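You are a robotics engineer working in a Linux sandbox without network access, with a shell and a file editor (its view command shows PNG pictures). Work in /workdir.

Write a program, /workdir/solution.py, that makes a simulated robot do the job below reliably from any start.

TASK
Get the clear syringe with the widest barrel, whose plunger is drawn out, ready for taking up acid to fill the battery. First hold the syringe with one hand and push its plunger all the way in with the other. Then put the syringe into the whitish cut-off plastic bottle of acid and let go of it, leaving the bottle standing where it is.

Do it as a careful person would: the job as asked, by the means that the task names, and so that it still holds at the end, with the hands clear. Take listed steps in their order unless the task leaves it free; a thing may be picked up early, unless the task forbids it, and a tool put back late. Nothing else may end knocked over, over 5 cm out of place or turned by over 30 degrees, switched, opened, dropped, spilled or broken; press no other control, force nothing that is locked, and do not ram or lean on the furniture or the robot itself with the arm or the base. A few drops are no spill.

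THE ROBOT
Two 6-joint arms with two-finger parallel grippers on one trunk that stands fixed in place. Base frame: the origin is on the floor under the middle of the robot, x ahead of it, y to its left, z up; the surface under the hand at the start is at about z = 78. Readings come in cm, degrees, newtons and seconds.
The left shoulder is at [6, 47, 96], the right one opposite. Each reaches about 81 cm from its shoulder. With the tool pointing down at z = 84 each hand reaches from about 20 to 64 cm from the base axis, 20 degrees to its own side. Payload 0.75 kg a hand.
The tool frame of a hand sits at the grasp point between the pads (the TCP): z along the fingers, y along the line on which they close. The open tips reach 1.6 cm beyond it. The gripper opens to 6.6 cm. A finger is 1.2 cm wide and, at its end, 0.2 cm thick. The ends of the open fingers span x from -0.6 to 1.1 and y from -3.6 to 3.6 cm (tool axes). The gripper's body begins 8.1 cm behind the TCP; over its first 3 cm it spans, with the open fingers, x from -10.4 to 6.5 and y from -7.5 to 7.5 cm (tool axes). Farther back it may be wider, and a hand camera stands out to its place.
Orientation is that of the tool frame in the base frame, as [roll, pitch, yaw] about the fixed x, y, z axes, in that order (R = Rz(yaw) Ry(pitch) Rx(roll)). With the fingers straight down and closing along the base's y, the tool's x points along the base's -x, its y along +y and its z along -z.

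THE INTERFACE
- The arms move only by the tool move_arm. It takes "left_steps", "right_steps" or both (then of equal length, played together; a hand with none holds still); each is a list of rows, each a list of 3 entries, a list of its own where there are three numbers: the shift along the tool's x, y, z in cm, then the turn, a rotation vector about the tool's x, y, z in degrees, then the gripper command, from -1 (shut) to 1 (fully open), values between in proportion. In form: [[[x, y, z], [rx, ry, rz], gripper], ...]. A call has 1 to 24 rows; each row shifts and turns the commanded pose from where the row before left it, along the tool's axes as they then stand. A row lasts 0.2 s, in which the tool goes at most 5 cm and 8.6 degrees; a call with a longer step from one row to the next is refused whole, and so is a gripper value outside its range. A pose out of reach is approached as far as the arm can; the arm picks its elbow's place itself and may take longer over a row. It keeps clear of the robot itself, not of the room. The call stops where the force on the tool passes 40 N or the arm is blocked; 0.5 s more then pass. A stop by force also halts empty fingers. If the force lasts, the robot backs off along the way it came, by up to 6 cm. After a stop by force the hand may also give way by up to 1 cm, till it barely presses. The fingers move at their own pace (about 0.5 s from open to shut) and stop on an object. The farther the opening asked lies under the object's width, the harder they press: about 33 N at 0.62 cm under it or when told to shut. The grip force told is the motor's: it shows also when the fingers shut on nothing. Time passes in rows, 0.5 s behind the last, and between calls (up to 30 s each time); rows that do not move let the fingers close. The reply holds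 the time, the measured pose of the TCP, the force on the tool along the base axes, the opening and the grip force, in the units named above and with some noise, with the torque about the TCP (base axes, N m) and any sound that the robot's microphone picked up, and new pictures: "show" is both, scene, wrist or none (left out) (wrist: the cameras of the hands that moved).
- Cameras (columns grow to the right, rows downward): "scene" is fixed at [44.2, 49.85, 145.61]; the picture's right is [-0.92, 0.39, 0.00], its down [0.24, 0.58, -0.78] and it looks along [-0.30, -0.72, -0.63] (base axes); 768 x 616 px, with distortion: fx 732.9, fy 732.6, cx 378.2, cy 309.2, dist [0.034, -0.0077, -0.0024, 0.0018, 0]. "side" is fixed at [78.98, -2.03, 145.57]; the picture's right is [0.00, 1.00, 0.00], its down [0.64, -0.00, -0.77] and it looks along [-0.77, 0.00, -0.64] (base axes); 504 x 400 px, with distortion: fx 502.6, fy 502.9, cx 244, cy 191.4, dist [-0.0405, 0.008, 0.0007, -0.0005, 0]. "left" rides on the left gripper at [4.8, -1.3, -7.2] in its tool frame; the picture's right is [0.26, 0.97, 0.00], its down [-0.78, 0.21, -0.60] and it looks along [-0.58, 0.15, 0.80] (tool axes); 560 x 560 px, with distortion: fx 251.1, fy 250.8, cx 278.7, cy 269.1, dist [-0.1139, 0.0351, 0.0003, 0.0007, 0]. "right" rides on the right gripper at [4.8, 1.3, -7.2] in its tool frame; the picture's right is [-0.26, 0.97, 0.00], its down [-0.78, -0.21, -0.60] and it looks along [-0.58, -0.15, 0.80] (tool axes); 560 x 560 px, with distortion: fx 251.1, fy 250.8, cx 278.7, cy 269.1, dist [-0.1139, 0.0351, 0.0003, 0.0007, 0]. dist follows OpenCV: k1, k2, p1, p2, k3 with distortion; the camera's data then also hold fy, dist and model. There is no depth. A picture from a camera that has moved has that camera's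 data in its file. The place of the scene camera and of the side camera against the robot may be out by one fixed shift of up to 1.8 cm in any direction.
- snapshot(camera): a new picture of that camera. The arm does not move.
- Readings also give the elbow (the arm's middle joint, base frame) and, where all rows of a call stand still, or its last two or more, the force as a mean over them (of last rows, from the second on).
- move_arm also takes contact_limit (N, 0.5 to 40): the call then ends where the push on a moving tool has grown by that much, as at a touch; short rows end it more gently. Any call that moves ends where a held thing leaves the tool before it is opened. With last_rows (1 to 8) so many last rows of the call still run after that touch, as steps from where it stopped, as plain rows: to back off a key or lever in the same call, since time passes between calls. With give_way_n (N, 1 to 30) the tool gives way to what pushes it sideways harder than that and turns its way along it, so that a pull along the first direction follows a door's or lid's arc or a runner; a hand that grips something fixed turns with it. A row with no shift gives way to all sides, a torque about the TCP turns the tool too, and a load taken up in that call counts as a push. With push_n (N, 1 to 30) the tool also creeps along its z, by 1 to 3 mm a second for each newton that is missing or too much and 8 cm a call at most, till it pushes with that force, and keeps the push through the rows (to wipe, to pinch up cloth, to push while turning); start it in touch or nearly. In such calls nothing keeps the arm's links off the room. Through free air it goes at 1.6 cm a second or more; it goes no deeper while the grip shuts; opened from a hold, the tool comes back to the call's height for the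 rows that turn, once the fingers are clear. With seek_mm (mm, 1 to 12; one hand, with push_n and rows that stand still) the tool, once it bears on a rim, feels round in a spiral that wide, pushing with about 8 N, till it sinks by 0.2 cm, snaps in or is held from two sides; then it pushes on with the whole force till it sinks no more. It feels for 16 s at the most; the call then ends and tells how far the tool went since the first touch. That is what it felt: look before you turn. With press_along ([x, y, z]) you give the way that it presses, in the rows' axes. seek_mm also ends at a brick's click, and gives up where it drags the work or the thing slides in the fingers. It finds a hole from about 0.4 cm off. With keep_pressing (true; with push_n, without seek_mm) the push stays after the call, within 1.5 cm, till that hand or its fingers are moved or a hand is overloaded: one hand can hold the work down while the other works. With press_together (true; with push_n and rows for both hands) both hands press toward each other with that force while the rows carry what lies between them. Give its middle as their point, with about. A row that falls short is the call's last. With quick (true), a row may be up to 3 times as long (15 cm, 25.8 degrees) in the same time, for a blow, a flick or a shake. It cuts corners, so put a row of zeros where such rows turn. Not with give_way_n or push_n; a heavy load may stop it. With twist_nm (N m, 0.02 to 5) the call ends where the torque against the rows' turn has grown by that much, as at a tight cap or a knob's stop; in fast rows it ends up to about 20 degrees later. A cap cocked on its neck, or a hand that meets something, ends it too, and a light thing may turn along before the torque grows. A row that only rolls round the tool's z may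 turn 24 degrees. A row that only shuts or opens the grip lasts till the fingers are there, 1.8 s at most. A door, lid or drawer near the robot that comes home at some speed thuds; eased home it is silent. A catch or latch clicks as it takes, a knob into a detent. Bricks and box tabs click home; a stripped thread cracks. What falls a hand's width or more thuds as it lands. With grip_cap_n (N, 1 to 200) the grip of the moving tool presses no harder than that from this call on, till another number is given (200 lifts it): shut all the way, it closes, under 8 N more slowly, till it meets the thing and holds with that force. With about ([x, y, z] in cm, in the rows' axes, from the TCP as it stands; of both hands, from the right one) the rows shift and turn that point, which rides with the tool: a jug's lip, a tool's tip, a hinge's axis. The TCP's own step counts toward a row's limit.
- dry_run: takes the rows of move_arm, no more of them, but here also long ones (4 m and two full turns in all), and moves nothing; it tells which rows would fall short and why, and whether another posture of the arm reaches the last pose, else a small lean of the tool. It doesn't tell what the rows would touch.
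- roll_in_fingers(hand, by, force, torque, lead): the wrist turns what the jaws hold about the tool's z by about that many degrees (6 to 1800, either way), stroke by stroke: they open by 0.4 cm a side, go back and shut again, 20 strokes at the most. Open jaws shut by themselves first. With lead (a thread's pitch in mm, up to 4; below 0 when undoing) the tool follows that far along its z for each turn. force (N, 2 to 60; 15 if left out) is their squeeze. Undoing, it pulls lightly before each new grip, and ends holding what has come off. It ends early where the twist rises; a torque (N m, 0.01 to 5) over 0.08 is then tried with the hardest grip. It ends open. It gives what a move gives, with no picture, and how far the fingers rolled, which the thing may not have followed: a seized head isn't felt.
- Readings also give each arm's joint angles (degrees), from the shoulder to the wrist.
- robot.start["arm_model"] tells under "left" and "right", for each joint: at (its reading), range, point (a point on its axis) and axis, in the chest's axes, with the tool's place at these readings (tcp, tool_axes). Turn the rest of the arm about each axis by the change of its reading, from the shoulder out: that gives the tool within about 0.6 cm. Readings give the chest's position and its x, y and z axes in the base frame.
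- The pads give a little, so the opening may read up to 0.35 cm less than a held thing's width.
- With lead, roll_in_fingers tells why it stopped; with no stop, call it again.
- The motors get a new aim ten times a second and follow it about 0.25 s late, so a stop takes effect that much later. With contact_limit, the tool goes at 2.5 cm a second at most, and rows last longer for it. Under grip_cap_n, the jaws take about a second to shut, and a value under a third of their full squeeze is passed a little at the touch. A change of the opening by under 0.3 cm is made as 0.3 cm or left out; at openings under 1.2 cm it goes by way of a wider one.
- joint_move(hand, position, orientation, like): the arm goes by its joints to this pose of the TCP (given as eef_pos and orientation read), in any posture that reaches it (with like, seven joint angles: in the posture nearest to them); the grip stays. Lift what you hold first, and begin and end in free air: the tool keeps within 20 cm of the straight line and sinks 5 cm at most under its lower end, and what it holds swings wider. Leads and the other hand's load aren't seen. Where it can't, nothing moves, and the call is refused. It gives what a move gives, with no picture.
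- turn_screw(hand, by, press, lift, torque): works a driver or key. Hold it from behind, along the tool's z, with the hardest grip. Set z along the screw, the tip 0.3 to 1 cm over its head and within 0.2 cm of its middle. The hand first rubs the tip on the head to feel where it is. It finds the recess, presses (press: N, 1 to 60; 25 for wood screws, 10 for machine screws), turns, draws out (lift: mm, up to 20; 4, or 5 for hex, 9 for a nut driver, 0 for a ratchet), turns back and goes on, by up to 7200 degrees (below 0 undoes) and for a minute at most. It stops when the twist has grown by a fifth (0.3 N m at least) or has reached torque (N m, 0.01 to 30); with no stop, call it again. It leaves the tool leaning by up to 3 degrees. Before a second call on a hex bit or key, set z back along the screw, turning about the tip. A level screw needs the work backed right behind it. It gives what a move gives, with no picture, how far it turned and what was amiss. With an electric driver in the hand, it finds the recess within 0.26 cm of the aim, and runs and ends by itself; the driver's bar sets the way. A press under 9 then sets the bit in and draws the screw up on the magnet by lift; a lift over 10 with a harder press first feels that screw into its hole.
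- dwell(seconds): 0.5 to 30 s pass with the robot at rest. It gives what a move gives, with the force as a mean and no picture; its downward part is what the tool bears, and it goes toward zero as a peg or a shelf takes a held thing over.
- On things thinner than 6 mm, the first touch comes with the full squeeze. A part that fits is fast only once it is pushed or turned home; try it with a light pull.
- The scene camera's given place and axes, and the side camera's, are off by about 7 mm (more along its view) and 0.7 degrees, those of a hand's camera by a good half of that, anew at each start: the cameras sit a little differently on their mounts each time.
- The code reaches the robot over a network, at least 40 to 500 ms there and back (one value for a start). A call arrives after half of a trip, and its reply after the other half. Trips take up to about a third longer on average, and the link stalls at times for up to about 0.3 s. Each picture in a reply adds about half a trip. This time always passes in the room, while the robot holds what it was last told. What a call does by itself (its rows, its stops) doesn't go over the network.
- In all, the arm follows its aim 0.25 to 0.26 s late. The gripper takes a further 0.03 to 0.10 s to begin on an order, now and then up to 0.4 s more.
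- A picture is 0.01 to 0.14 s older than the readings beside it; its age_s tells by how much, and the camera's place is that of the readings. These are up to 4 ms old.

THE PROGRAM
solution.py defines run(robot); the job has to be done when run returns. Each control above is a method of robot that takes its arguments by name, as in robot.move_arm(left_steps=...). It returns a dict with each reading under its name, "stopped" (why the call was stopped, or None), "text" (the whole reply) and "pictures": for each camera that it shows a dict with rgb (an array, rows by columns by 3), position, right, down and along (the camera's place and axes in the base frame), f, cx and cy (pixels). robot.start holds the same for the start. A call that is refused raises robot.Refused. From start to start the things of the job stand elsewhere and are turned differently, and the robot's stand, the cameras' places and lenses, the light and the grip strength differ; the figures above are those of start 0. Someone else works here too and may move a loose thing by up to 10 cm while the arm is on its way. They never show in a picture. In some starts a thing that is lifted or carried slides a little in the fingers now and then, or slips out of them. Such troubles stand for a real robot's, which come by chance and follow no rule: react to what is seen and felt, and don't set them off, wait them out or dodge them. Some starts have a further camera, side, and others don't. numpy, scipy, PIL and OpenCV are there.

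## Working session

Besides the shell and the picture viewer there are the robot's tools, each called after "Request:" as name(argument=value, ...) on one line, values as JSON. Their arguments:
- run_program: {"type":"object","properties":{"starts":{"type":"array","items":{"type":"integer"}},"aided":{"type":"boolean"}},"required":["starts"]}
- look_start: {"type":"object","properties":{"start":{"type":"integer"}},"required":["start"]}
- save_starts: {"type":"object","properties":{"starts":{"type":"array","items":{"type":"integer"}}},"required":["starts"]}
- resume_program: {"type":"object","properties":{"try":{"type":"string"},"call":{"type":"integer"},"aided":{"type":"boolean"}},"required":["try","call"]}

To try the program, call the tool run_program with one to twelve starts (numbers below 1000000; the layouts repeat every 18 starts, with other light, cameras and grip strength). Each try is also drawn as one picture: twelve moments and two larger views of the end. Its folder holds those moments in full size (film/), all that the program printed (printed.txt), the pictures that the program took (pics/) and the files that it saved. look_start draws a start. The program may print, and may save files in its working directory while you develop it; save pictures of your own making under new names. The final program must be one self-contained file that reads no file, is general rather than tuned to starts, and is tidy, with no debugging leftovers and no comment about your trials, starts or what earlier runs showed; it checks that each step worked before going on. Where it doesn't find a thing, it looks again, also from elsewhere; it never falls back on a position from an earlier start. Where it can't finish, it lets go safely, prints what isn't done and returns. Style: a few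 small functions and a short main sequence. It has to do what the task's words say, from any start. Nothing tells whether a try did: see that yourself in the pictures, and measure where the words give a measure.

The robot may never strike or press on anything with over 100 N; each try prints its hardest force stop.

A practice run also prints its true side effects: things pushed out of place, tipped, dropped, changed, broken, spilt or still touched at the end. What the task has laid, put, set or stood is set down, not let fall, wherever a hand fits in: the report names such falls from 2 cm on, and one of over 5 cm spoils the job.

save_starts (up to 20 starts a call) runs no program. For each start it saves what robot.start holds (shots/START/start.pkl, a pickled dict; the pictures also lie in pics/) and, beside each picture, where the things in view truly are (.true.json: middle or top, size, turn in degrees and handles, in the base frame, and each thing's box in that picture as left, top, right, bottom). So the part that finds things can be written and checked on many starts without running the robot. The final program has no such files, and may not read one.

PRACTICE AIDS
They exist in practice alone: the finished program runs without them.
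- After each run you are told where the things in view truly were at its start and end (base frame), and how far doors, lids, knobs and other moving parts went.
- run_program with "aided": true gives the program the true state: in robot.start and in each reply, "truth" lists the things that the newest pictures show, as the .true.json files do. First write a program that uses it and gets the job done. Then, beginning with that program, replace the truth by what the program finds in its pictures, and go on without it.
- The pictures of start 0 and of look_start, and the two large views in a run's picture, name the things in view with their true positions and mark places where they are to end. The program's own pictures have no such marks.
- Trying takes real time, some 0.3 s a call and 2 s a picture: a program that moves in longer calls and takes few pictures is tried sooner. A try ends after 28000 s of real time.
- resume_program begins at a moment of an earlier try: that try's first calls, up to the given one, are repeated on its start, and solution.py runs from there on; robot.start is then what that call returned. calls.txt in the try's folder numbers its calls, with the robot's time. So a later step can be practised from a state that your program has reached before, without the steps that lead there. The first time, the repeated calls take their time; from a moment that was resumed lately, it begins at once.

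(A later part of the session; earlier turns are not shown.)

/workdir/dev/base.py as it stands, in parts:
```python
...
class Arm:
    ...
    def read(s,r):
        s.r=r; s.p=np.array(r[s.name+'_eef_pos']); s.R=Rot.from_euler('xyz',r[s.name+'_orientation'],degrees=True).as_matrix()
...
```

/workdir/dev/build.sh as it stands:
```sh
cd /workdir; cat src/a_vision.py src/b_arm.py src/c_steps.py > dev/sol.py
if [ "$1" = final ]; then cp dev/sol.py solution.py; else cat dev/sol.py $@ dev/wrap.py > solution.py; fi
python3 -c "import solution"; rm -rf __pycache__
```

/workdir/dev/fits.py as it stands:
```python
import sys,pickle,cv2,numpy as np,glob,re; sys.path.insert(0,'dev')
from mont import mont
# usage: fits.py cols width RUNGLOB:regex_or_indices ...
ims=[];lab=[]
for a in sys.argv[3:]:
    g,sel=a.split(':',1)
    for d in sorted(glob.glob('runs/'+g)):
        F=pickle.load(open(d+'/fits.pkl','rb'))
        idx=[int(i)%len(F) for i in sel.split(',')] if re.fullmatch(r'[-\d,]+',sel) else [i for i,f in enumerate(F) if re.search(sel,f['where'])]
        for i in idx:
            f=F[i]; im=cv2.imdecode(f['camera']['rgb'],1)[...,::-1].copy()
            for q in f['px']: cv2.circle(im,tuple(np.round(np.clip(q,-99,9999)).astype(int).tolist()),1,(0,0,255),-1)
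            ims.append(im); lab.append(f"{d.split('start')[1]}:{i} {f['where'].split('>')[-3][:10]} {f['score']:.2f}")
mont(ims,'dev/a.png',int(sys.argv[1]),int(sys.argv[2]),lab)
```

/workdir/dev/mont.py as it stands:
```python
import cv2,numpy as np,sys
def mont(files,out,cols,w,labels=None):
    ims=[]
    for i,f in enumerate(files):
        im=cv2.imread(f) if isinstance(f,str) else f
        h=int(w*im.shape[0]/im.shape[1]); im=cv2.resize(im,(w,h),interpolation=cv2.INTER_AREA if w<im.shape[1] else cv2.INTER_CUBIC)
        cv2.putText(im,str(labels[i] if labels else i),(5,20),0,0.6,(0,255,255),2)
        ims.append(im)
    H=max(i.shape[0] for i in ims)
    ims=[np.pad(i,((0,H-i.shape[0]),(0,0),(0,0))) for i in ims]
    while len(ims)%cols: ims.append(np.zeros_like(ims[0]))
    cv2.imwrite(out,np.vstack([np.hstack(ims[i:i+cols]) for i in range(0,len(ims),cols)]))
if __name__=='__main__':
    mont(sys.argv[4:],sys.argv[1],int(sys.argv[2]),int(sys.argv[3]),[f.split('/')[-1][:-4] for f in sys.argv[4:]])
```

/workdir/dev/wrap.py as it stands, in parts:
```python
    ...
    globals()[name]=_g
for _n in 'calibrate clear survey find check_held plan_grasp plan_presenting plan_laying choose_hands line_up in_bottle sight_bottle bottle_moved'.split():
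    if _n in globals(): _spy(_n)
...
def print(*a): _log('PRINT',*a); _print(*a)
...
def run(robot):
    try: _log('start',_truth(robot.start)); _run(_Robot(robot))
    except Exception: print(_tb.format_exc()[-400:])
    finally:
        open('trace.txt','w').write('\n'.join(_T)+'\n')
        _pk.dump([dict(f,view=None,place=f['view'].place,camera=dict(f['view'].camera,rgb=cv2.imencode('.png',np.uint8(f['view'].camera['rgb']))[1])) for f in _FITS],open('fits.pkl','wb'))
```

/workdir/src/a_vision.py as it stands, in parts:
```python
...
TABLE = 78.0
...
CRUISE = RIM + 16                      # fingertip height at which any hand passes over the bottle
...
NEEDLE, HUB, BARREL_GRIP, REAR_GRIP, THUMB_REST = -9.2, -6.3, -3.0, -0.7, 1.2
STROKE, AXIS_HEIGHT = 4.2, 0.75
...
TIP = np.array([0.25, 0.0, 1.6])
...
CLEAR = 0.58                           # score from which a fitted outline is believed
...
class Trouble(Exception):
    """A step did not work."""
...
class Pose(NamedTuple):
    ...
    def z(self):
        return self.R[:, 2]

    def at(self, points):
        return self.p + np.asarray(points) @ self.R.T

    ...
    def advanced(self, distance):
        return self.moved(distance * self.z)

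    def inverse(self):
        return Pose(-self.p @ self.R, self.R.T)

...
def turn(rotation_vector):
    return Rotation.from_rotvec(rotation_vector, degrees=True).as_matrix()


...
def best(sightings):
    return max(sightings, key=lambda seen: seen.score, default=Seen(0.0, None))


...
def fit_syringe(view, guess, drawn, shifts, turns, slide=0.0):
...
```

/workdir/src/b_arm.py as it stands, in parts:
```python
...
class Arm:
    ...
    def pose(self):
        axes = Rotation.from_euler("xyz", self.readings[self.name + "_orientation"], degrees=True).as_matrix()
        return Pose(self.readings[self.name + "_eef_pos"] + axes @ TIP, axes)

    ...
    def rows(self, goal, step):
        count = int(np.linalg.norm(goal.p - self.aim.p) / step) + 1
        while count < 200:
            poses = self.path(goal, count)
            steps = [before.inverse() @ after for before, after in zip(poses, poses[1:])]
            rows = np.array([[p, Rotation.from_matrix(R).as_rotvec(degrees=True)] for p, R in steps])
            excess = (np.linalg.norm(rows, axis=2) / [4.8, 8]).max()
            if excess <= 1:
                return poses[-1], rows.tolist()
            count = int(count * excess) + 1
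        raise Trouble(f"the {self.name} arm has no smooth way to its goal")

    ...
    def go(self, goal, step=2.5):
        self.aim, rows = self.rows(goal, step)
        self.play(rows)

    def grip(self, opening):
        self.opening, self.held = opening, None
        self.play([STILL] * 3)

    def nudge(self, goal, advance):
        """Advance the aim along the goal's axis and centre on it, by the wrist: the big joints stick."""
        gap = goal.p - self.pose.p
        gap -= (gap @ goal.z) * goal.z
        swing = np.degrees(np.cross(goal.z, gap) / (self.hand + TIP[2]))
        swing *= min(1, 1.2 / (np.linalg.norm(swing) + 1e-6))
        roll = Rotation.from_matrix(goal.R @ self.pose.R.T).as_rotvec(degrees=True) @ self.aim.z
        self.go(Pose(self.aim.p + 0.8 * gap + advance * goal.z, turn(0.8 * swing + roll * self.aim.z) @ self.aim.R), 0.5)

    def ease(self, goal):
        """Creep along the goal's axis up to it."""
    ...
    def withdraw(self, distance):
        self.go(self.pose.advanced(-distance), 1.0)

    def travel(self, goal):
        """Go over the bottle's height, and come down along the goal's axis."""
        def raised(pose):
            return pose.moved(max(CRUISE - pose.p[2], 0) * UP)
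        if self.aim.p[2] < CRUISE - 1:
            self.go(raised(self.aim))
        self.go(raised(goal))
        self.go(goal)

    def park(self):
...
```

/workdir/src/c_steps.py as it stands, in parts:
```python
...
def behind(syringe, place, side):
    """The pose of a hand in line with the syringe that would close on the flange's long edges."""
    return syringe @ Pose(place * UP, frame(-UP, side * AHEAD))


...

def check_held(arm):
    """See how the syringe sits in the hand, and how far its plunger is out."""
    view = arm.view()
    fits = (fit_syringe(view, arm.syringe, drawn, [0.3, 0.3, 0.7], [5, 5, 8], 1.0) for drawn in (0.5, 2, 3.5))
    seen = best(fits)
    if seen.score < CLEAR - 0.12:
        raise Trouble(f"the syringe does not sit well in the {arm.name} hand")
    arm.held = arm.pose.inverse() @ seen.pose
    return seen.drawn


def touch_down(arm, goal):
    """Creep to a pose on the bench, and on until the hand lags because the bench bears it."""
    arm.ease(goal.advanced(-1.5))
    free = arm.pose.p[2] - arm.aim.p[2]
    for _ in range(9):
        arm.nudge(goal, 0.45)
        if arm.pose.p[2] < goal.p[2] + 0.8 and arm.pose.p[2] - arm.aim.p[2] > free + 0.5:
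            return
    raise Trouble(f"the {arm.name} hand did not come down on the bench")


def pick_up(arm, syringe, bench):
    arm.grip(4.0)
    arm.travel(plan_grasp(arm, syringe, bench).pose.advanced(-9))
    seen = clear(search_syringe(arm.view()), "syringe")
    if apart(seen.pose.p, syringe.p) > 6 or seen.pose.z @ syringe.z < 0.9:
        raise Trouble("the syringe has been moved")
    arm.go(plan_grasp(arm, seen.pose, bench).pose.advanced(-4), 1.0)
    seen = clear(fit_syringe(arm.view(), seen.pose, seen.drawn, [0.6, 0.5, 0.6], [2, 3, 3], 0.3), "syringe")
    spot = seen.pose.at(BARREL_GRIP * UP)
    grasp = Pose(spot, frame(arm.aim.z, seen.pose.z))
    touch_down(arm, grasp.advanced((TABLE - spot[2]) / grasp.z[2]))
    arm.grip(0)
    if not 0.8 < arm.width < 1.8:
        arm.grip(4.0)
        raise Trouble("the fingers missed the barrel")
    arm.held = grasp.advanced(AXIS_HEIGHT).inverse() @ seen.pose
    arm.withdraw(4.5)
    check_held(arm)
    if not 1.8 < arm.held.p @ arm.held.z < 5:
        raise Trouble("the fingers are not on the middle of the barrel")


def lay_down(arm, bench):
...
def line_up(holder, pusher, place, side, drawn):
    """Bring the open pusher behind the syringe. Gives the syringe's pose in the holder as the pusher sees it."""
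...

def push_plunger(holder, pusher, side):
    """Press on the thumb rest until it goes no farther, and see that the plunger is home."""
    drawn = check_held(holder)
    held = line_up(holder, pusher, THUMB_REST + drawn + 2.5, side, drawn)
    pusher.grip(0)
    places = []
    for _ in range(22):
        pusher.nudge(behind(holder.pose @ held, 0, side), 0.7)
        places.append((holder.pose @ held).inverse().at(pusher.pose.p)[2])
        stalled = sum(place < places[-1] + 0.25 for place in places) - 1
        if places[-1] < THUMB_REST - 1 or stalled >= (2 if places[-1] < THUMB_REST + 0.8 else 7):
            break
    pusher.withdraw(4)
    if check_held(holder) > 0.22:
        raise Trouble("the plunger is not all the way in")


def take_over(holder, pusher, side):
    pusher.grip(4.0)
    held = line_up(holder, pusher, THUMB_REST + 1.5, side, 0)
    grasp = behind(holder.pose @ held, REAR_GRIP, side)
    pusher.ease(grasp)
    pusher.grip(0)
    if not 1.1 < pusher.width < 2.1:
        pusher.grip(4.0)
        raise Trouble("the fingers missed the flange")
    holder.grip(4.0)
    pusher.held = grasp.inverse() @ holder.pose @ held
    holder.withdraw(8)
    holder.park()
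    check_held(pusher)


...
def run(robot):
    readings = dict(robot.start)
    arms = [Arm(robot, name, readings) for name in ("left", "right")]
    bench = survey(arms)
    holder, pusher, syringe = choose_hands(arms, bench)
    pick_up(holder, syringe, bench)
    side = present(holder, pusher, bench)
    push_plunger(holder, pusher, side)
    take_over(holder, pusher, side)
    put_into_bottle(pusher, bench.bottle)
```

View /workdir/dev/a.png

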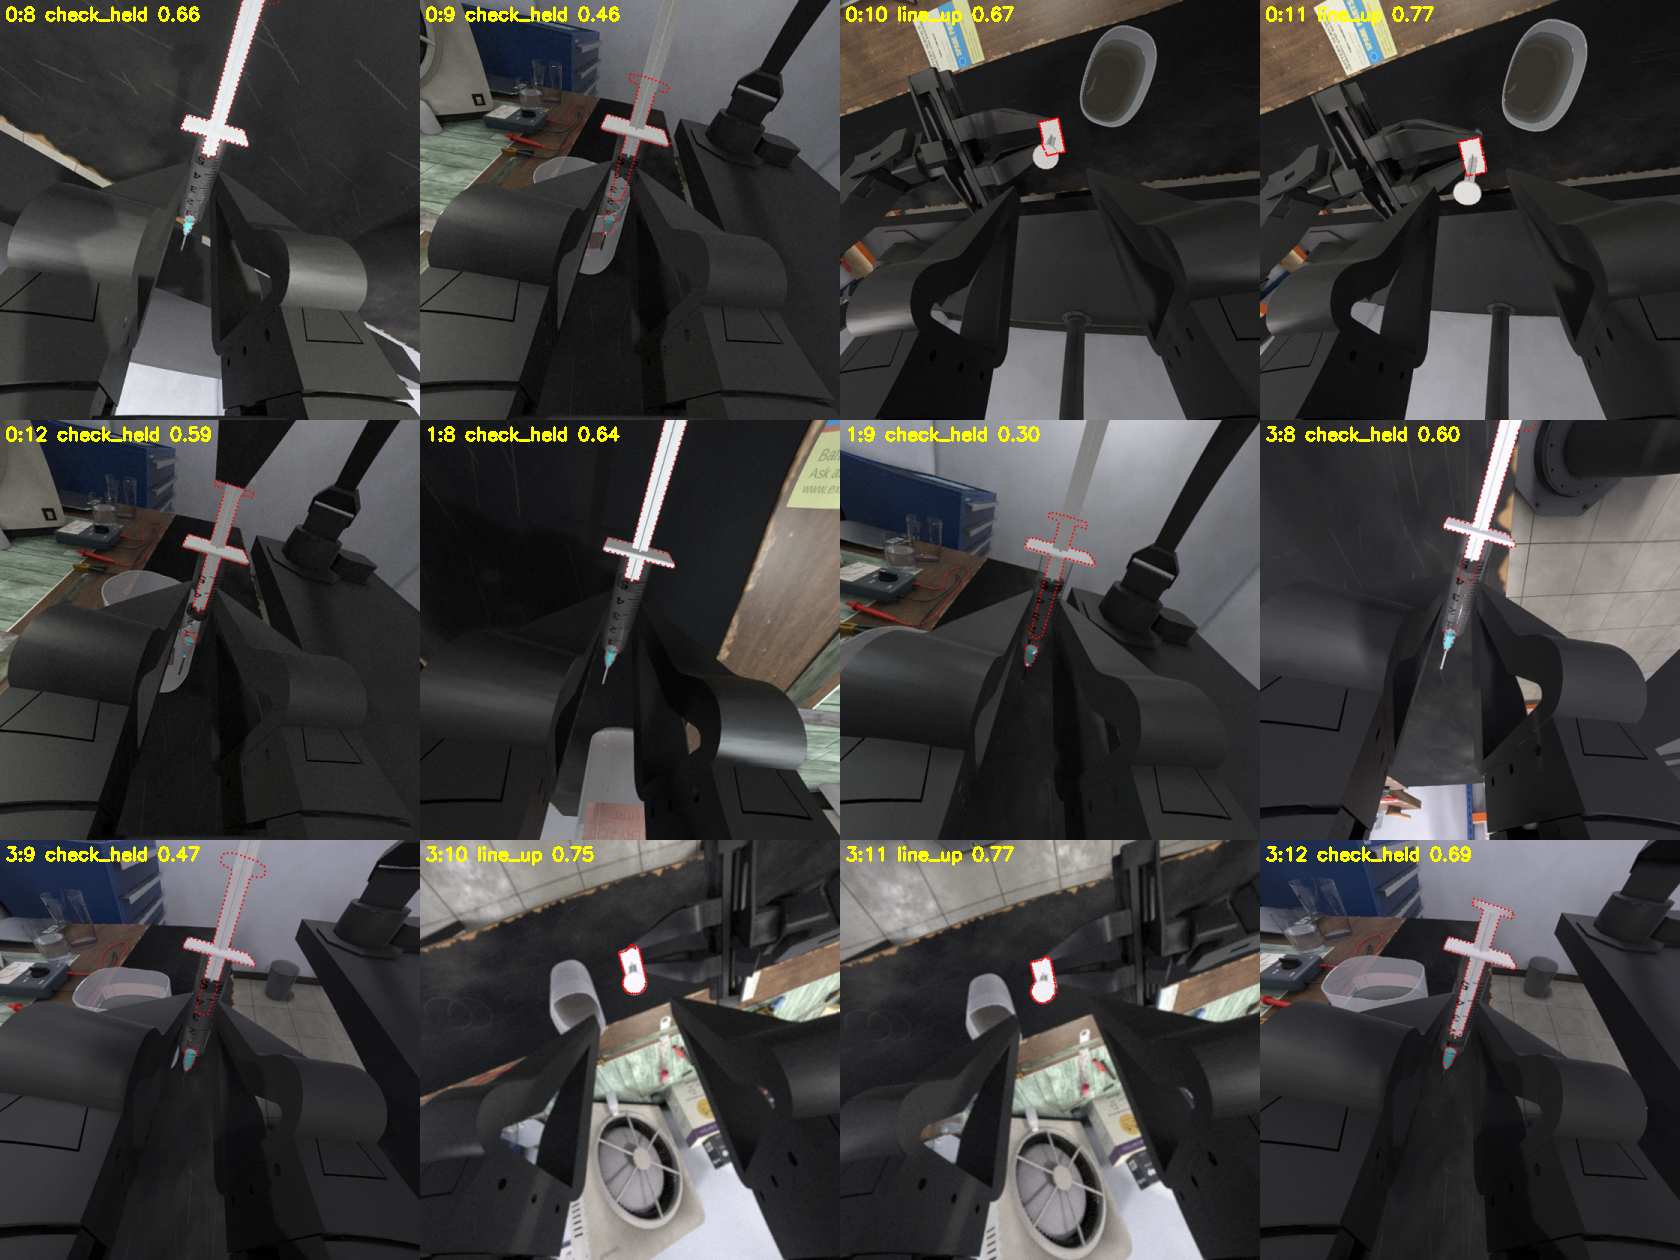

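```bash
cd /workdir && python3 - <<'E'
import re
s=open('src/b_arm.py').read()
s=s.replace('''            steps = [before.inverse() @ after for before, after in zip(poses, poses[1:])]
''','''            tools = [Pose(pose.at(-TIP), pose.R) for pose in poses]
            steps = [before.inverse() @ after for before, after in zip(tools, tools[1:])]
''')
s=s.replace("def nudge(self, goal, advance):","def nudge(self, goal, advance, slack=0.01):")
s=s.replace('''        gap -= (gap @ goal.z) * goal.z
''','''        gap -= (gap @ goal.z) * goal.z
        gap *= 0.8 * (1 - slack / max(np.linalg.norm(gap), slack))
''')
s=s.replace("swing *= min(1, 1.2 / (np.linalg.norm(swing) + 1e-6))","swing /= max(np.linalg.norm(swing), 1)")
s=s.replace("self.aim.p + 0.8 * gap + advance * goal.z, turn(0.8 * swing + roll * self.aim.z)","self.aim.p + gap + advance * goal.z, turn(swing + roll * self.aim.z)")
s=s.replace('''        self.go(raised(goal))
        self.go(goal)
''','''        if goal.p[2] < CRUISE - 1:
            self.go(raised(goal))
        self.go(goal)
''')
open('src/b_arm.py','w').write(s)
s=open('src/c_steps.py').read()
a=s.index('def check_held'); b=s.index('def touch_down')
s=s[:a]+'''def check_held(arm, drawn):
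    """See how the syringe sits in the hand."""
    seen = fit_syringe(arm.view(), arm.syringe, drawn, [0.3, 0.3, 0.7], [5, 5, 8])
    if seen.score < CLEAR - 0.15:
        raise Trouble(f"the syringe does not sit well in the {arm.name} hand")
    arm.held = arm.pose.inverse() @ seen.pose


def plunger_gap(arm):
    view = arm.view()
    return best(fit_syringe(view, arm.syringe, drawn, [0.1, 0.15, 0.6], [4, 2, 3], 0.7) for drawn in (0.3, 1.6, 3)).drawn


'''+s[b:]
s=s.replace('''        arm.nudge(goal, 0.45)
        if arm.pose.p[2] < goal.p[2] + 0.8 and arm.pose.p[2] - arm.aim.p[2] > free + 0.5:''','''        arm.nudge(goal, 0.4)
        if arm.pose.p[2] < goal.p[2] + 0.6 and arm.pose.p[2] - arm.aim.p[2] > max(free, 0.4) + 0.35:''')
s=s.replace('''    arm.withdraw(4.5)
    check_held(arm)
    if not 1.8 < arm.held.p @ arm.held.z < 5:
        raise Trouble("the fingers are not on the middle of the barrel")
''','''    arm.withdraw(4.5)
    check_held(arm, seen.drawn)
    if not 1.8 < arm.held.p @ arm.held.z < 5:
        raise Trouble("the fingers are not on the middle of the barrel")
    return seen.drawn
''')
s=s.replace("touch_down(arm, grasp.advanced((TABLE - spot[2]) / grasp.z[2]))","touch_down(arm, grasp.advanced(AXIS_HEIGHT + 0.2))")
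a=s.index('def push_plunger'); b=s.index('def take_over')
s=s[:a]+'''def push_plunger(holder, pusher, side, drawn):
    """Press on the thumb rest until it goes no farther, and see that the plunger is home."""
    held = line_up(holder, pusher, THUMB_REST + drawn + 2.5, side, drawn)
    pusher.grip(0)
    pusher.ease(behind(holder.pose @ held, THUMB_REST + drawn + 0.3, side))
    places = []
    for _ in range(22):
        pusher.nudge(behind(holder.pose @ held, 0, side), 0.7, slack=0.25)
        places.append((holder.pose @ held).inverse().at(pusher.pose.p)[2])
        stalled = sum(place < places[-1] + 0.25 for place in places) - 1
        if places[-1] < THUMB_REST - 1.5 or stalled >= (2 if places[-1] < THUMB_REST + 0.8 else 7):
            break
    pusher.withdraw(4)
    if plunger_gap(holder) > 0.22:
        raise Trouble("the plunger is not all the way in")


'''+s[b:]
s=s.replace("    check_held(pusher)\n","    check_held(pusher, 0)\n")
s=s.replace("    pick_up(holder, syringe, bench)\n    side","    drawn = pick_up(holder, syringe, bench)\n    side").replace("push_plunger(holder, pusher, side)\n","push_plunger(holder, pusher, side, drawn)\n")
open('src/c_steps.py','w').write(s)
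s=open('dev/wrap.py').read()
s=s.replace("in_bottle sight_bottle","in_bottle plunger_gap sight_bottle").replace("print(_tb.format_exc()[-400:])","print(_tb.format_exc()[-200:])")
open('dev/wrap.py','w').write(s)
E
sh dev/build.sh; grep -A80 'take_over>grip' runs/007_start4/trace.txt | cut -c1-230
```

```text
74 t86.4 take_over>grip R [ 35.95  -6.29 101.53] lag [ 0.5   0.43 -1.03] z [ 0.16  0.14 -0.98] Fz 0.8 w 4.0 q [55 21 68 -3 80 63] 
75 t87.4 take_over>line_up R [ 35.22  -6.86 101.48] lag [ 0.36  0.76 -1.15] z [ 0.09  0.14 -0.99] Fz 4.4 w 4.0 q [53 21 68  1 82 67] 
76 t88.2 take_over>line_up>view R [ 35.18  -6.9  101.48] lag [ 0.32  0.72 -1.15] z [ 0.08  0.14 -0.99] Fz 4.2 w 4.0 q [53 21 68  1 82 67] 
77    pic right  SYR [36.5, -6.0, 92.8] ax [-0.15, -0.11, 0.98] now -0.0 BOT [29.8, -12.1, 84.3] 44.0
      = clear (0.83 <[35.9  -6.24 97.52] z[-0.13 -0.16  0.98] x[ 0.98 -0.17  0.1 ]> 0.00) [fit 13] 0.0s  score 0.83 
78 t89.6 take_over>line_up R [ 35.91  -6.33 100.33] lag [0.35 0.36 0.17] z [ 0.13  0.16 -0.98] Fz 7.0 w 4.0 q [54 21 70  0 77 63] 
79 t90.3 take_over>line_up>view R [ 35.92  -6.34 100.3 ] lag [0.36 0.35 0.14] z [ 0.13  0.16 -0.98] Fz 7.7 w 4.0 q [54 21 70  0 77 63] 
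80    pic right  SYR [36.5, -6.0, 92.8] ax [-0.15, -0.11, 0.98] now -0.0 BOT [29.8, -12.1, 84.3] 44.0
      = clear (0.83 <[35.93 -6.27 97.5 ] z[-0.15 -0.17  0.98] x[ 0.98 -0.17  0.12]> 0.00) [fit 14] 0.0s  score 0.83 
      = line_up <[ 3.35 -0.41 -1.26] z[0.99 0.06 0.1 ] x[ 0.07 -0.99 -0.1 ]> [fit 14] 0.3s  score 0.83 
81 t92.0 take_over>ease>nudge R [35.87 -6.4  99.15] lag [0.37 0.31 0.77] z [ 0.13  0.16 -0.98] Fz 6.3 w 4.0 q [54 21 72  0 75 62]  GAP [ 0.16 -0.18  2.34]
82 t93.1 take_over>ease>nudge R [35.84 -6.2  98.07] lag [0.31 0.44 0.87] z [ 0.12  0.16 -0.98] Fz 6.7 w 4.0 q [54 22 73  0 74 62]  GAP [-0.03 -0.17  1.25]
83 t94.3 take_over>ease>nudge R [35.87 -6.17 97.14] lag [0.2  0.43 0.93] z [ 0.12  0.16 -0.98] Fz 7.2 w 4.0 q [54 22 74  0 72 62]  GAP [-0.11 -0.03  0.34]
84 t95.1 take_over>ease>nudge R [35.91 -6.1  96.76] lag [0.1  0.48 0.88] z [ 0.12  0.16 -0.98] Fz 7.5 w 4.0 q [54 22 75  0 72 62]  GAP [-0.13 -0.03 -0.05]
85 t96.5 take_over>grip R [36.01 -6.15 96.71] lag [0.19 0.44 0.82] z [ 0.12  0.15 -0.98] Fz -0.2 w 1.48 q [54 22 75  0 72 62] 
86 t97.9 take_over>grip L [35.44 -7.08 94.02] lag [-0.14 -1.66  1.05] z [-0.25 -0.96 -0.1 ] Fz -3.2 w 3.99 q [ 44  42  86 104  64  48] (r moved [-0.03 -0.03 -0.33]) 
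87 t99.8 take_over>withdraw L [37.24 -1.4  95.18] lag [-0.21 -2.02  0.33] z [-0.25 -0.96 -0.11] Fz -7.5 w 3.99 q [ 37  37  93 100  69  48] 
88 t101.4 take_over>park>travel L [ 37.22  -1.27 105.2 ] lag [-0.24 -1.89 -1.1 ] z [-0.26 -0.96 -0.12] Fz -13.6 w 4.0 q [37 27 88 92 68 66] 
89 t105.6 take_over>park>travel L [ 28.31  41.78 109.82] lag [ 0.31 -0.24 -0.17] z [-0.01 -0.02 -1.  ] Fz 7.2 w 3.99 q [ 12 -23 103   1 101  12] (r moved [-0.08  0.05  0.02]) 
90 t106.4 take_over>park>travel L [ 28.24  42.01 109.84] lag [ 0.24 -0.01 -0.15] z [-0.01 -0.01 -1.  ] Fz 8.5 w 3.99 q [ 12 -23 103   1 101  12] 
91 t107.2 take_over>check_held>view R [35.92 -6.14 96.41] lag [0.1  0.45 0.52] z [ 0.11  0.15 -0.98] Fz 0.9 w 1.48 q [54 22 75  0 72 62] 
92    pic right  SYR [36.4, -6.0, 92.5] ax [-0.14, -0.09, 0.99] now -0.0 BOT [29.8, -12.1, 84.3] 44.0
      = check_held 0.33 [fit 15] 0.4s <[ 0.01  0.03 -0.67] z[ 0.13  0.04 -0.99] x[-0.99  0.02 -0.13]> score 0.80 
93 t109.2 put_into_bottle>travel R [ 35.78  -6.4  106.44] lag [-0.03  0.19  0.14] z [ 0.11  0.14 -0.98] Fz -13.3 w 1.48 q [54 23 54  0 92 62] 
94 t111.7 put_into_bottle>travel R [ 30.7  -10.73 106.57] lag [ 0.24 -0.17  0.27] z [-0.09 -0.08 -0.99] Fz 6.3 w 1.48 q [ 55  24  53   2 110   0] 
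95 t112.5 put_into_bottle>travel R [ 30.6  -10.73 103.71] lag [ 0.15 -0.17 -0.39] z [-0.11 -0.1  -0.99] Fz 8.7 w 1.48 q [ 55  24  59   2 106   0] 
96 t113.2 put_into_bottle>view R [ 30.58 -10.72 103.58] lag [ 0.12 -0.16 -0.52] z [-0.11 -0.1  -0.99] Fz 8.9 w 1.48 q [ 55  24  59   2 106   0] 
97    pic right  SYR [30.3, -11.5, 99.8] ax [0.07, 0.1, 0.99] now -0.0 BOT [29.8, -12.1, 84.3] 44.0
      = clear (0.68 <[ 30.02 -11.37  78.5 ] z[0. 0. 1.] x[0.68 0.73 0.  ]> 0.00) [fit 16] 0.0s  score 0.68 
98 t115.5 put_into_bottle R [ 31.1  -10.6   99.96] lag [-0.05 -0.07 -0.18] z [-0.11 -0.09 -0.99] Fz 6.7 w 1.48 q [54 24 66  2 98 -1] 
99 t116.9 put_into_bottle>ease>nudge R [ 30.96 -10.78  97.43] lag [-0.02 -0.13 -0.81] z [-0.11 -0.1  -0.99] Fz 5.2 w 1.48 q [54 24 71  2 94  0]  GAP [0.03 0.09 1.28]
100 t118.1 put_into_bottle>ease>nudge R [ 30.85 -10.87  96.41] lag [ 0.05 -0.16 -0.85] z [-0.12 -0.1  -0.99] Fz 3.8 w 1.48 q [54 24 73  2 92  0]  GAP [0.03 0.1  0.24]
101 t118.9 put_into_bottle>ease>nudge R [ 30.83 -10.92  96.17] lag [ 0.13 -0.22 -0.86] z [-0.12 -0.1  -0.99] Fz 3.4 w 1.48 q [54 24 74  2 92  0]  GAP [ 0.01  0.12 -0.  ]
102 t119.7 put_into_bottle>view R [ 30.82 -10.93  96.15] lag [ 0.12 -0.23 -0.88] z [-0.12 -0.1  -0.99] Fz 3.7 w 1.48 q [54 24 74  2 92  0] 
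103    pic right  SYR [30.5, -11.7, 92.4] ax [0.08, 0.1, 0.99] now -0.0 BOT [29.8, -12.1, 84.3] 44.0
104 t122.1 put_into_bottle>ease>nudge R [ 30.37 -11.42  92.9 ] lag [ 0.17 -0.33 -0.68] z [-0.12 -0.1  -0.99] Fz 3.2 w 1.48 q [54 24 80  2 85 -1]  GAP [-0.04  0.11  3.69]
105 t123.5 put_into_bottle>ease>nudge R [ 30.08 -11.53  91.39] lag [ 0.13 -0.37 -0.35] z [-0.12 -0.09 -0.99] Fz 2.9 w 1.48 q [54 24 83  3 82 -1]  GAP [-0.1  -0.01  2.16]
106 t124.7 put_into_bottle>ease>nudge R [ 30.05 -11.52  90.72] lag [ 0.17 -0.33  0.06] z [-0.11 -0.08 -0.99] Fz 2.8 w 1.48 q [55 24 84  3 80 -1]  GAP [-0.02 -0.01  1.49]
107 t125.8 put_into_bottle>ease>nudge R [ 30.   -11.51  90.05] lag [ 0.22 -0.25  0.37] z [-0.11 -0.08 -0.99] Fz 4.2 w 1.48 q [55 24 85  3 78 -1]  GAP [ 0.05 -0.02  0.82]
108 t126.8 put_into_bottle>ease>nudge R [ 29.87 -11.57  89.46] lag [ 0.18 -0.2   0.6 ] z [-0.11 -0.07 -0.99] Fz 6.2 w 1.48 q [55 24 87  3 77 -1]  GAP [-0.   -0.07  0.23]
109 t127.7 put_into_bottle>ease>nudge R [ 29.86 -11.56  89.31] lag [ 0.14 -0.14  0.68] z [-0.11 -0.07 -0.99] Fz 6.1 w 1.48 q [55 24 87  3 76 -1]  GAP [ 0.02 -0.08  0.08]
110 t129.1 put_into_bottle>grip R [ 29.84 -11.54  89.29] lag [ 0.12 -0.12  0.66] z [-0.11 -0.07 -0.99] Fz 5.7 w 2.38 q [55 24 87  3 76 -1] 
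111 t132.8 put_into_bottle>withdraw R [ 31.29 -10.87 104.2 ] lag [-0.15 -0.38  0.03] z [-0.11 -0.07 -0.99] Fz -11.0 w 2.38 q [ 54  23  59   3 105  -1] 
112 t134.2 put_into_bottle>grip R [ 31.31 -10.98 104.31] lag [-0.12 -0.5   0.14] z [-0.11 -0.07 -0.99] Fz -11.5 w 6.6 q [ 54  23  58   3 106  -1] 
113 t135.0 put_into_bottle>view R [ 31.31 -10.98 104.31] lag [-0.12 -0.5   0.14] z [-0.11 -0.07 -0.99] Fz -11.2 w 6.6 q [ 54  23  58   3 106  -1] 
114    pic right  SYR [29.3, -12.6, 85.3] ax [0.58, 0.55, 0.6] now -0.0 BOT [29.8, -12.1, 84.3] 44.0
      = in_bottle True [fit 17] 0.0s  score 0.61 
115 t135.9 put_into_bottle>park>travel R [ 31.3  -10.96 106.61] lag [-0.13 -0.48  0.31] z [-0.1  -0.07 -0.99] Fz -12.6 w 6.6 q [ 54  24  53   3 110  -1] 
116 t139.1 put_into_bottle>park>travel R [ 28.32 -41.79 109.89] lag [ 0.32  0.19 -0.1 ] z [-0.01  0.01 -1.  ] Fz 8.2 w 6.6 q [ 12 -23 102   0 101  12] 
117 t139.9 put_into_bottle>park>travel R [ 28.31 -41.95 109.92] lag [ 0.31  0.03 -0.07] z [-0.01  0.01 -1.  ] Fz 7.5 w 6.6 q [ 12 -23 102   1 101  12] 
```

Request:
run_program(starts=[0,1,2,3,5,6], aided=true)

```text
start 0: the program ran to its end; ended at 176 s after 111 calls; force stops 0; side effects: none; picture: runs/008_start0/film.png
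truly, at the start (base frame, cm): wide syringe middle [24.6, 6.8, 78.7], turned -156.0 degrees; wide syringe plunger middle [30.8, 9.6, 78.9], slid to 3.5 (shut 0.0, open 4.2); cut-off plastic bottle middle [38.3, -12.6, 84.3], turned -27.0 degrees; blue and yellow business card middle [51.8, 10.2, 78.0], turned 1.0 degrees; white business card middle [51.8, 15.8, 78.0], turned 1.0 degrees; tarnished steel ruler middle [56.8, -15.0, 78.1], turned -91.0 degrees
truly, at the end (base frame, cm): wide syringe middle [39.0, -12.6, 85.4], turned -9.0 degrees; wide syringe plunger middle [36.4, -12.2, 87.4], slid to -0.0 (shut 0.0, open 4.2); cut-off plastic bottle middle [38.3, -12.6, 84.3], turned -27.0 degrees; black meter lead middle [50.1, -47.2, 78.3]; red probe lead middle [50.3, -53.0, 78.2]; voltmeter dial middle [60.2, -46.0, 81.5], turned to 0.0 degrees (shut 0.0, open 55.0); red test probe middle [58.9, -37.3, 78.8], turned -8.0 degrees; voltmeter clip jaw middle [57.1, -33.0, 78.5], turned to -0.0 degrees (shut 0.0, open 27.0); voltmeter clip middle [57.2, -32.0, 78.5], turned 5.0 degrees
truly, parts that move: wide syringe plunger slides from 0 (shut) to 42 (open) mm: 35 at the start, -0 to 35 on the way, -0 at the end; voltmeter dial turns from 0 (shut) to 55 (open) degrees: 0 at the start, 0 to 0 on the way, 0 at the end; voltmeter clip jaw turns from 0 (shut) to 27 (open) degrees: -0 at the start, -0 to -0 on the way, -0 at the end; tweezers arm turns from 0 (shut) to 5 (open) degrees: -0 at the start, -0 to -0 on the way, -0 at the end

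start 1: the program ran to its end; ended at 152 s after 112 calls; force stops 0; side effects: none; picture: runs/008_start1/film.png
truly, at the start (base frame, cm): wide syringe middle [38.6, 0.3, 78.7], turned -103.0 degrees; wide syringe plunger middle [40.1, 6.9, 78.9], slid to 3.5 (shut 0.0, open 4.2); cut-off plastic bottle middle [40.1, -19.1, 84.3], turned -13.0 degrees; tarnished steel ruler middle [56.8, -15.0, 78.1], turned -91.0 degrees; blue and yellow business card middle [51.9, 10.1, 78.0], turned 0.0 degrees; white business card middle [51.8, 15.7, 78.0], turned 0.0 degrees; voltmeter clip middle [57.2, -32.0, 78.5], turned 5.0 degrees; voltmeter clip jaw middle [57.1, -33.0, 78.5], turned to -0.0 degrees (shut 0.0, open 27.0)
truly, at the end (base frame, cm): wide syringe middle [39.7, -18.3, 85.2], turned 156.0 degrees; wide syringe plunger middle [42.1, -19.4, 87.2], slid to -0.0 (shut 0.0, open 4.2); cut-off plastic bottle middle [40.1, -19.1, 84.3], turned -13.0 degrees; black meter lead middle [50.1, -47.2, 78.3]; red probe lead middle [50.3, -53.0, 78.2]; voltmeter dial middle [60.2, -46.0, 81.5], turned to 0.0 degrees (shut 0.0, open 55.0); red test probe middle [58.9, -37.3, 78.8], turned -8.0 degrees; voltmeter clip jaw middle [57.1, -33.0, 78.5], turned to -0.0 degrees (shut 0.0, open 27.0); voltmeter clip middle [57.2, -32.0, 78.5], turned 5.0 degrees
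truly, parts that move: wide syringe plunger slides from 0 (shut) to 42 (open) mm: 35 at the start, -0 to 35 on the way, -0 at the end; voltmeter clip jaw turns from 0 (shut) to 27 (open) degrees: -0 at the start, -0 to -0 on the way, -0 at the end; tweezers arm turns from 0 (shut) to 5 (open) degrees: -0 at the start, -0 to -0 on the way, -0 at the end; voltmeter dial turns from 0 (shut) to 55 (open) degrees: 0 at the start, 0 to 0 on the way, 0 at the end

start 2: the program ran to its end; ended at 147 s after 94 calls; force stops 0; side effects: wide syringe is still touched; picture: runs/008_start2/film.png
truly, at the start (base frame, cm): wide syringe middle [35.9, -4.4, 78.7], turned -82.0 degrees; wide syringe plunger middle [34.9, 2.3, 78.9], slid to 3.5 (shut 0.0, open 4.2); cut-off plastic bottle middle [28.1, -39.8, 84.3], turned 130.0 degrees; voltmeter clip middle [57.2, -32.0, 78.5], turned 5.0 degrees; voltmeter clip jaw middle [57.1, -33.0, 78.5], turned to -0.0 degrees (shut 0.0, open 27.0); black meter lead middle [50.1, -47.2, 78.3]; red test probe middle [58.9, -37.3, 78.8], turned -8.0 degrees; blue and yellow business card middle [51.9, 10.1, 78.0], turned 0.0 degrees; voltmeter dial middle [60.2, -46.0, 81.5], turned to 0.0 degrees (shut 0.0, open 55.0); white business card middle [51.8, 15.7, 78.0], turned 0.0 degrees; tarnished steel ruler middle [56.8, -15.0, 78.1], turned -91.0 degrees; red probe lead middle [50.3, -53.0, 78.2]; needle voltmeter middle [62.8, -46.0, 79.7], turned -90.0 degrees
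truly, at the end (base frame, cm): wide syringe middle [25.7, -38.9, 100.4], turned 149.0 degrees; wide syringe plunger middle [26.1, -39.1, 103.6], slid to -0.0 (shut 0.0, open 4.2); cut-off plastic bottle middle [28.1, -39.8, 84.3], turned 130.0 degrees; black meter lead middle [50.1, -47.2, 78.3]; red probe lead middle [50.3, -53.0, 78.2]; voltmeter clip jaw middle [57.1, -33.0, 78.5], turned to -0.0 degrees (shut 0.0, open 27.0); voltmeter clip middle [57.2, -32.0, 78.5], turned 5.0 degrees; red test probe middle [58.9, -37.3, 78.8], turned -8.0 degrees; voltmeter dial middle [60.2, -46.0, 81.5], turned to 0.0 degrees (shut 0.0, open 55.0)
truly, parts that move: wide syringe plunger slides from 0 (shut) to 42 (open) mm: 35 at the start, -0 to 35 on the way, -0 at the end; voltmeter clip jaw turns from 0 (shut) to 27 (open) degrees: -0 at the start, -0 to -0 on the way, -0 at the end; voltmeter dial turns from 0 (shut) to 55 (open) degrees: 0 at the start, 0 to 0 on the way, 0 at the end; fan switch turns from -12 (shut) to 12 (open) degrees: -12 at the start, -12 to -12 on the way, -12 at the end; tweezers arm turns from 0 (shut) to 5 (open) degrees: -0 at the start, -0 to -0 on the way, -0 at the end; fan wheel turns from 0 (shut) to 360 (open) degrees: -0 at the start, -0 to -0 on the way, -0 at the end
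          ~^^^^^^^^
  File "solution.py", line 135, in clear
    raise Trouble(f"the {thing} is not to be seen where it should be")
<run_path>.Trouble: the bottle is not to be seen where it should be

start 3: the program ran to its end; ended at 137 s after 110 calls; force stops 0; side effects: none; picture: runs/008_start3/film.png
truly, at the start (base frame, cm): wide syringe middle [42.6, 14.5, 78.7], turned 73.0 degrees; wide syringe plunger middle [40.7, 8.0, 78.9], slid to 3.5 (shut 0.0, open 4.2); cut-off plastic bottle middle [53.2, -9.8, 84.3], turned 178.0 degrees
truly, at the end (base frame, cm): wide syringe middle [53.8, -9.5, 85.3], turned 15.0 degrees; wide syringe plunger middle [51.3, -10.2, 87.2], slid to -0.0 (shut 0.0, open 4.2); cut-off plastic bottle middle [53.2, -9.8, 84.3], turned 178.0 degrees
truly, parts that move: wide syringe plunger slides from 0 (shut) to 42 (open) mm: 35 at the start, -0 to 35 on the way, -0 at the end; voltmeter clip jaw turns from 0 (shut) to 27 (open) degrees: -0 at the start, -0 to -0 on the way, -0 at the end; voltmeter dial turns from 0 (shut) to 55 (open) degrees: 0 at the start, 0 to 0 on the way, 0 at the end; tweezers arm turns from 0 (shut) to 5 (open) degrees: -0 at the start, -0 to -0 on the way, -0 at the end

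start 5: the program ran to its end; ended at 140 s after 113 calls; force stops 0; side effects: none; picture: runs/008_start5/film.png
truly, at the start (base frame, cm): wide syringe middle [45.8, 4.4, 78.7], turned 12.0 degrees; wide syringe plunger middle [39.2, 3.1, 78.9], slid to 3.5 (shut 0.0, open 4.2); cut-off plastic bottle middle [34.0, -25.3, 84.3], turned 8.0 degrees; blue and yellow business card middle [56.9, 10.1, 78.0], turned 0.0 degrees; white business card middle [56.8, 15.7, 78.0], turned 0.0 degrees; tarnished steel ruler middle [61.8, -15.0, 78.1], turned -91.0 degrees
truly, at the end (base frame, cm): wide syringe middle [34.6, -25.4, 85.3], turned 4.0 degrees; wide syringe plunger middle [32.0, -25.6, 87.3], slid to -0.0 (shut 0.0, open 4.2); cut-off plastic bottle middle [34.0, -25.3, 84.3], turned 8.0 degrees; black meter lead middle [55.1, -47.2, 78.3]; red probe lead middle [55.3, -53.0, 78.2]
truly, parts that move: wide syringe plunger slides from 0 (shut) to 42 (open) mm: 35 at the start, -0 to 35 on the way, -0 at the end; voltmeter clip jaw turns from 0 (shut) to 27 (open) degrees: -0 at the start, -0 to -0 on the way, -0 at the end; tweezers arm turns from 0 (shut) to 5 (open) degrees: -0 at the start, -0 to -0 on the way, -0 at the end; voltmeter dial turns from 0 (shut) to 55 (open) degrees: 0 at the start, 0 to 0 on the way, 0 at the end

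start 6: the program ran to its end; ended at 151 s after 112 calls; force stops 0; side effects: none; picture: runs/008_start6/film.png
truly, at the start (base frame, cm): wide syringe middle [24.5, -8.0, 78.7], turned -101.0 degrees; wide syringe plunger middle [25.8, -1.4, 78.9], slid to 3.5 (shut 0.0, open 4.2); cut-off plastic bottle middle [35.5, -17.2, 84.3], turned -78.0 degrees; blue and yellow business card middle [51.9, 5.1, 78.0], turned 0.0 degrees; white business card middle [51.8, 10.7, 78.0], turned 0.0 degrees; tarnished steel ruler middle [56.8, -20.0, 78.1], turned -91.0 degrees; voltmeter clip middle [57.2, -37.0, 78.5], turned 5.0 degrees; voltmeter clip jaw middle [57.1, -38.0, 78.5], turned to -0.0 degrees (shut 0.0, open 27.0)
truly, at the end (base frame, cm): wide syringe middle [35.0, -17.3, 84.8], turned -166.0 degrees; wide syringe plunger middle [36.7, -16.9, 87.5], slid to -0.0 (shut 0.0, open 4.2); cut-off plastic bottle middle [35.5, -17.2, 84.3], turned -78.0 degrees; black meter lead middle [50.1, -52.2, 78.3]; red probe lead middle [50.3, -58.0, 78.2]; voltmeter clip jaw middle [57.1, -38.0, 78.5], turned to -0.0 degrees (shut 0.0, open 27.0); voltmeter clip middle [57.2, -37.0, 78.5], turned 5.0 degrees; red test probe middle [58.9, -42.3, 78.8], turned -8.0 degrees; voltmeter dial middle [60.2, -51.0, 81.5], turned to 0.0 degrees (shut 0.0, open 55.0)
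truly, parts that move: wide syringe plunger slides from 0 (shut) to 42 (open) mm: 35 at the start, -0 to 35 on the way, -0 at the end; voltmeter clip jaw turns from 0 (shut) to 27 (open) degrees: -0 at the start, -0 to -0 on the way, -0 at the end; voltmeter dial turns from 0 (shut) to 55 (open) degrees: 0 at the start, 0 to 0 on the way, 0 at the end; tweezers arm turns from 0 (shut) to 5 (open) degrees: -0 at the start, -0 to -0 on the way, -0 at the end
```

```bash
cd /workdir && for s in 0 1 2 3 5 6; do echo "== $s"; grep -E '= (check_held|line_up|plunger_gap)' runs/008_start$s/trace.txt | cut -c9-170; grep -E 'push_plunger>nudge' runs/008_start$s/trace.txt | sed -E 's/.*lag (\[[^]]*\]).*GAP/\1/' | tail -5; done;  python3 dev/fits.py 6 320 '008_start*:put_into|take_over>check|plunger_gap'; grep -B3 -A3 'put_into_bottle>view' runs/008_start2/trace.txt | cut -c1-200
```

```text
== 0
check_held None [fit 8] 0.2s <[ 2.7  -0.03 -0.81] z[ 1.   -0.   -0.04] x[-0.   -1.    0.02]> score 0.63 
line_up <[ 4.31 -1.31 -0.86] z[ 0.99 -0.1  -0.13] x[-0.09 -0.99  0.05]> [fit 10] 0.3s  score 0.83 
plunger_gap 0.09 [fit 11] 0.4s  score 0.66 
line_up <[ 4.03 -1.45 -0.97] z[ 0.98 -0.16 -0.12] x[-0.15 -0.99  0.06]> [fit 13] 0.3s  score 0.82 
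check_held None [fit 14] 0.1s <[ 0.52 -0.04 -0.93] z[ 0.02 -0.09 -1.  ] x[1.   0.01 0.02]> score 0.75 
[0.16 0.05 0.44] [-0.21  0.19  2.7 ]
[0.18 0.06 0.27] [-0.21  0.17  1.83]
[0.27 0.08 0.29] [-0.29  0.2   1.12]
[0.31 0.12 0.77] [-0.28  0.22  0.98]
[0.37 0.14 1.08] [-0.28  0.21  0.85]
== 1
check_held None [fit 8] 0.2s <[ 3.02 -0.03 -0.65] z[ 1.   -0.    0.04] x[-0.   -1.   -0.02]> score 0.62 
line_up <[3.67 0.2  0.38] z[ 1.   -0.08 -0.04] x[-0.08 -0.99  0.06]> [fit 10] 0.3s  score 0.84 
plunger_gap 0.11 [fit 11] 0.4s  score 0.52 
line_up <[3.51 0.13 0.29] z[ 0.99 -0.09 -0.05] x[-0.09 -0.99  0.07]> [fit 13] 0.3s  score 0.83 
check_held None [fit 14] 0.1s <[ 0.2  -0.01 -0.88] z[ 0.12 -0.03 -0.99] x[ 0.99 -0.01  0.12]> score 0.78 
[0.16 0.23 0.38] [-0.2   0.2   2.34]
[0.2  0.28 0.46] [-0.21  0.23  1.73]
[0.2  0.3  0.54] [-0.17  0.21  1.11]
[0.21 0.36 0.75] [-0.17  0.23  0.7 ]
[0.22 0.41 1.05] [-0.18  0.23  0.83]
== 2
check_held None [fit 8] 0.2s <[ 3.08  0.07 -1.01] z[ 1.    0.01 -0.09] x[ 0.02 -1.    0.01]> score 0.44 
line_up <[ 3.36 -1.24 -0.32] z[ 0.99 -0.1  -0.08] x[-0.1  -1.    0.01]> [fit 10] 0.3s  score 0.85 
plunger_gap 0.00 [fit 11] 0.4s  score 0.51 
line_up <[ 2.66 -1.24 -0.47] z[ 0.99  0.07 -0.1 ] x[ 0.07 -0.99 -0.08]> [fit 13] 0.3s  score 0.78 
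check_held None [fit 14] 0.1s <[ 0.43  0.   -1.09] z[-0.04 -0.01 -1.  ] x[-1.   -0.03  0.04]> score 0.78 
[ 0.35 -0.03  1.18] [ 0.07 -0.04  1.58]
[ 0.31 -0.02  1.16] [ 0.02 -0.04  0.86]
[0.37 0.02 1.21] [ 0.08 -0.08  0.22]
[0.4  0.02 1.42] [ 0.03 -0.08  0.05]
[0.55 0.04 1.64] [ 0.1  -0.1   0.06]
== 3
check_held None [fit 8] 0.2s <[ 2.83  0.08 -0.12] z[1.   0.02 0.08] x[ 0.02 -1.    0.08]> score 0.52 
line_up <[ 4.05  0.12 -1.57] z[ 1.    0.03 -0.03] x[ 0.02 -1.   -0.05]> [fit 10] 0.3s  score 0.81 
plunger_gap 0.09 [fit 11] 0.5s  score 0.60 
line_up <[ 3.04 -0.11 -1.35] z[ 0.99  0.14 -0.04] x[ 0.13 -0.99 -0.08]> [fit 13] 0.3s  score 0.76 
check_held None [fit 14] 0.1s <[ 0.17  0.07 -1.17] z[-0.01  0.02 -1.  ] x[-1.   -0.01  0.01]> score 0.74 
[-0.16  0.09  0.96] [-0.23 -0.06  1.29]
[-0.21  0.05  1.43] [-0.19 -0.07  1.07]
[-0.24  0.08  1.55] [-0.26 -0.07  0.53]
[-0.3   0.08  1.89] [-0.24 -0.09  0.19]
[-0.35  0.1   2.11] [-0.25 -0.07  0.05]
== 5
check_held None [fit 8] 0.2s <[ 2.75 -0.02 -0.73] z[ 1.    0.   -0.04] x[ 0.01 -1.    0.08]> score 0.57 
line_up <[ 2.31  1.33 -0.2 ] z[ 1.    0.02 -0.  ] x[ 0.02 -1.    0.06]> [fit 10] 0.3s  score 0.85 
plunger_gap 0.11 [fit 11] 0.4s  score 0.47 
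line_up <[ 2.18  1.2  -0.29] z[ 1.    0.05 -0.01] x[ 0.05 -1.    0.05]> [fit 13] 0.3s  score 0.84 
check_held None [fit 14] 0.1s <[-0.06  0.05 -1.02] z[ 0.03  0.02 -1.  ] x[-1.   -0.   -0.03]> score 0.74 
[ 0.25 -0.07  1.12] [ 0.06 -0.05  1.96]
[ 0.25 -0.11  1.35] [ 0.06 -0.03  1.49]
[ 0.34 -0.07  1.52] [ 0.15 -0.08  0.96]
[ 0.34 -0.06  1.74] [ 0.09 -0.06  0.75]
[ 0.44 -0.01  2.02] [ 0.14 -0.17  0.8 ]
== 6
check_held None [fit 8] 0.2s <[ 3.27  0.03 -0.49] z[1.   0.02 0.04] x[ 0.02 -1.   -0.09]> score 0.52 
line_up <[3.21 1.27 0.24] z[1.   0.05 0.02] x[ 0.05 -1.   -0.05]> [fit 10] 0.3s  score 0.79 
plunger_gap 0.16 [fit 11] 0.4s  score 0.59 
line_up <[2.98 1.31 0.27] z[0.99 0.05 0.1 ] x[ 0.05 -1.   -0.01]> [fit 13] 0.3s  score 0.75 
check_held None [fit 14] 0.1s <[ 0.17  0.01 -0.88] z[ 0.08  0.02 -1.  ] x[-1.    0.   -0.08]> score 0.73 
[-0.08  0.34  1.58] [ 0.04 -0.32  2.65]
[-0.11  0.4   1.61] [ 0.02 -0.32  1.98]
[-0.09  0.42  1.57] [ 0.03 -0.28  1.26]
[-0.11  0.44  1.79] [ 0.04 -0.3   0.77]
[-0.07  0.44  2.1 ] [ 0.09 -0.29  0.71]
90 t141.9 put_into_bottle>travel R [ 33.06 -20.23 105.33] lag [-0.09  0.12 -0.97] z [ 0.02  0.01 -1.  ] Fz -7.3 w 1.51 q [45  4 84  0 92 40] 
91 t144.4 put_into_bottle>travel R [ 27.47 -39.13 106.38] lag [0.14 0.13 0.08] z [ 0.05  0.01 -1.  ] Fz 4.0 w 1.49 q [ 21 -26 112   0  92  -1] 
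92 t145.4 put_into_bottle>travel R [ 27.22 -39.41 103.99] lag [-0.1  -0.16  0.17] z [ 0.04  0.01 -1.  ] Fz 6.8 w 1.49 q [ 20 -26 116   0  88  -1] 
93 t146.5 put_into_bottle>view R [ 27.23 -39.41 103.88] lag [-0.09 -0.16  0.06] z [ 0.04  0.01 -1.  ] Fz 6.2 w 1.49 q [ 20 -27 117   0  88  -1] 
94    pic right  SYR [25.7, -38.9, 100.4] ax [0.11, -0.07, 0.99] now -0.0 BOT [28.1, -39.8, 84.3] 130.0
PRINT           ~^^^^^^^^
  File "solution.py", line 135, in clear
```

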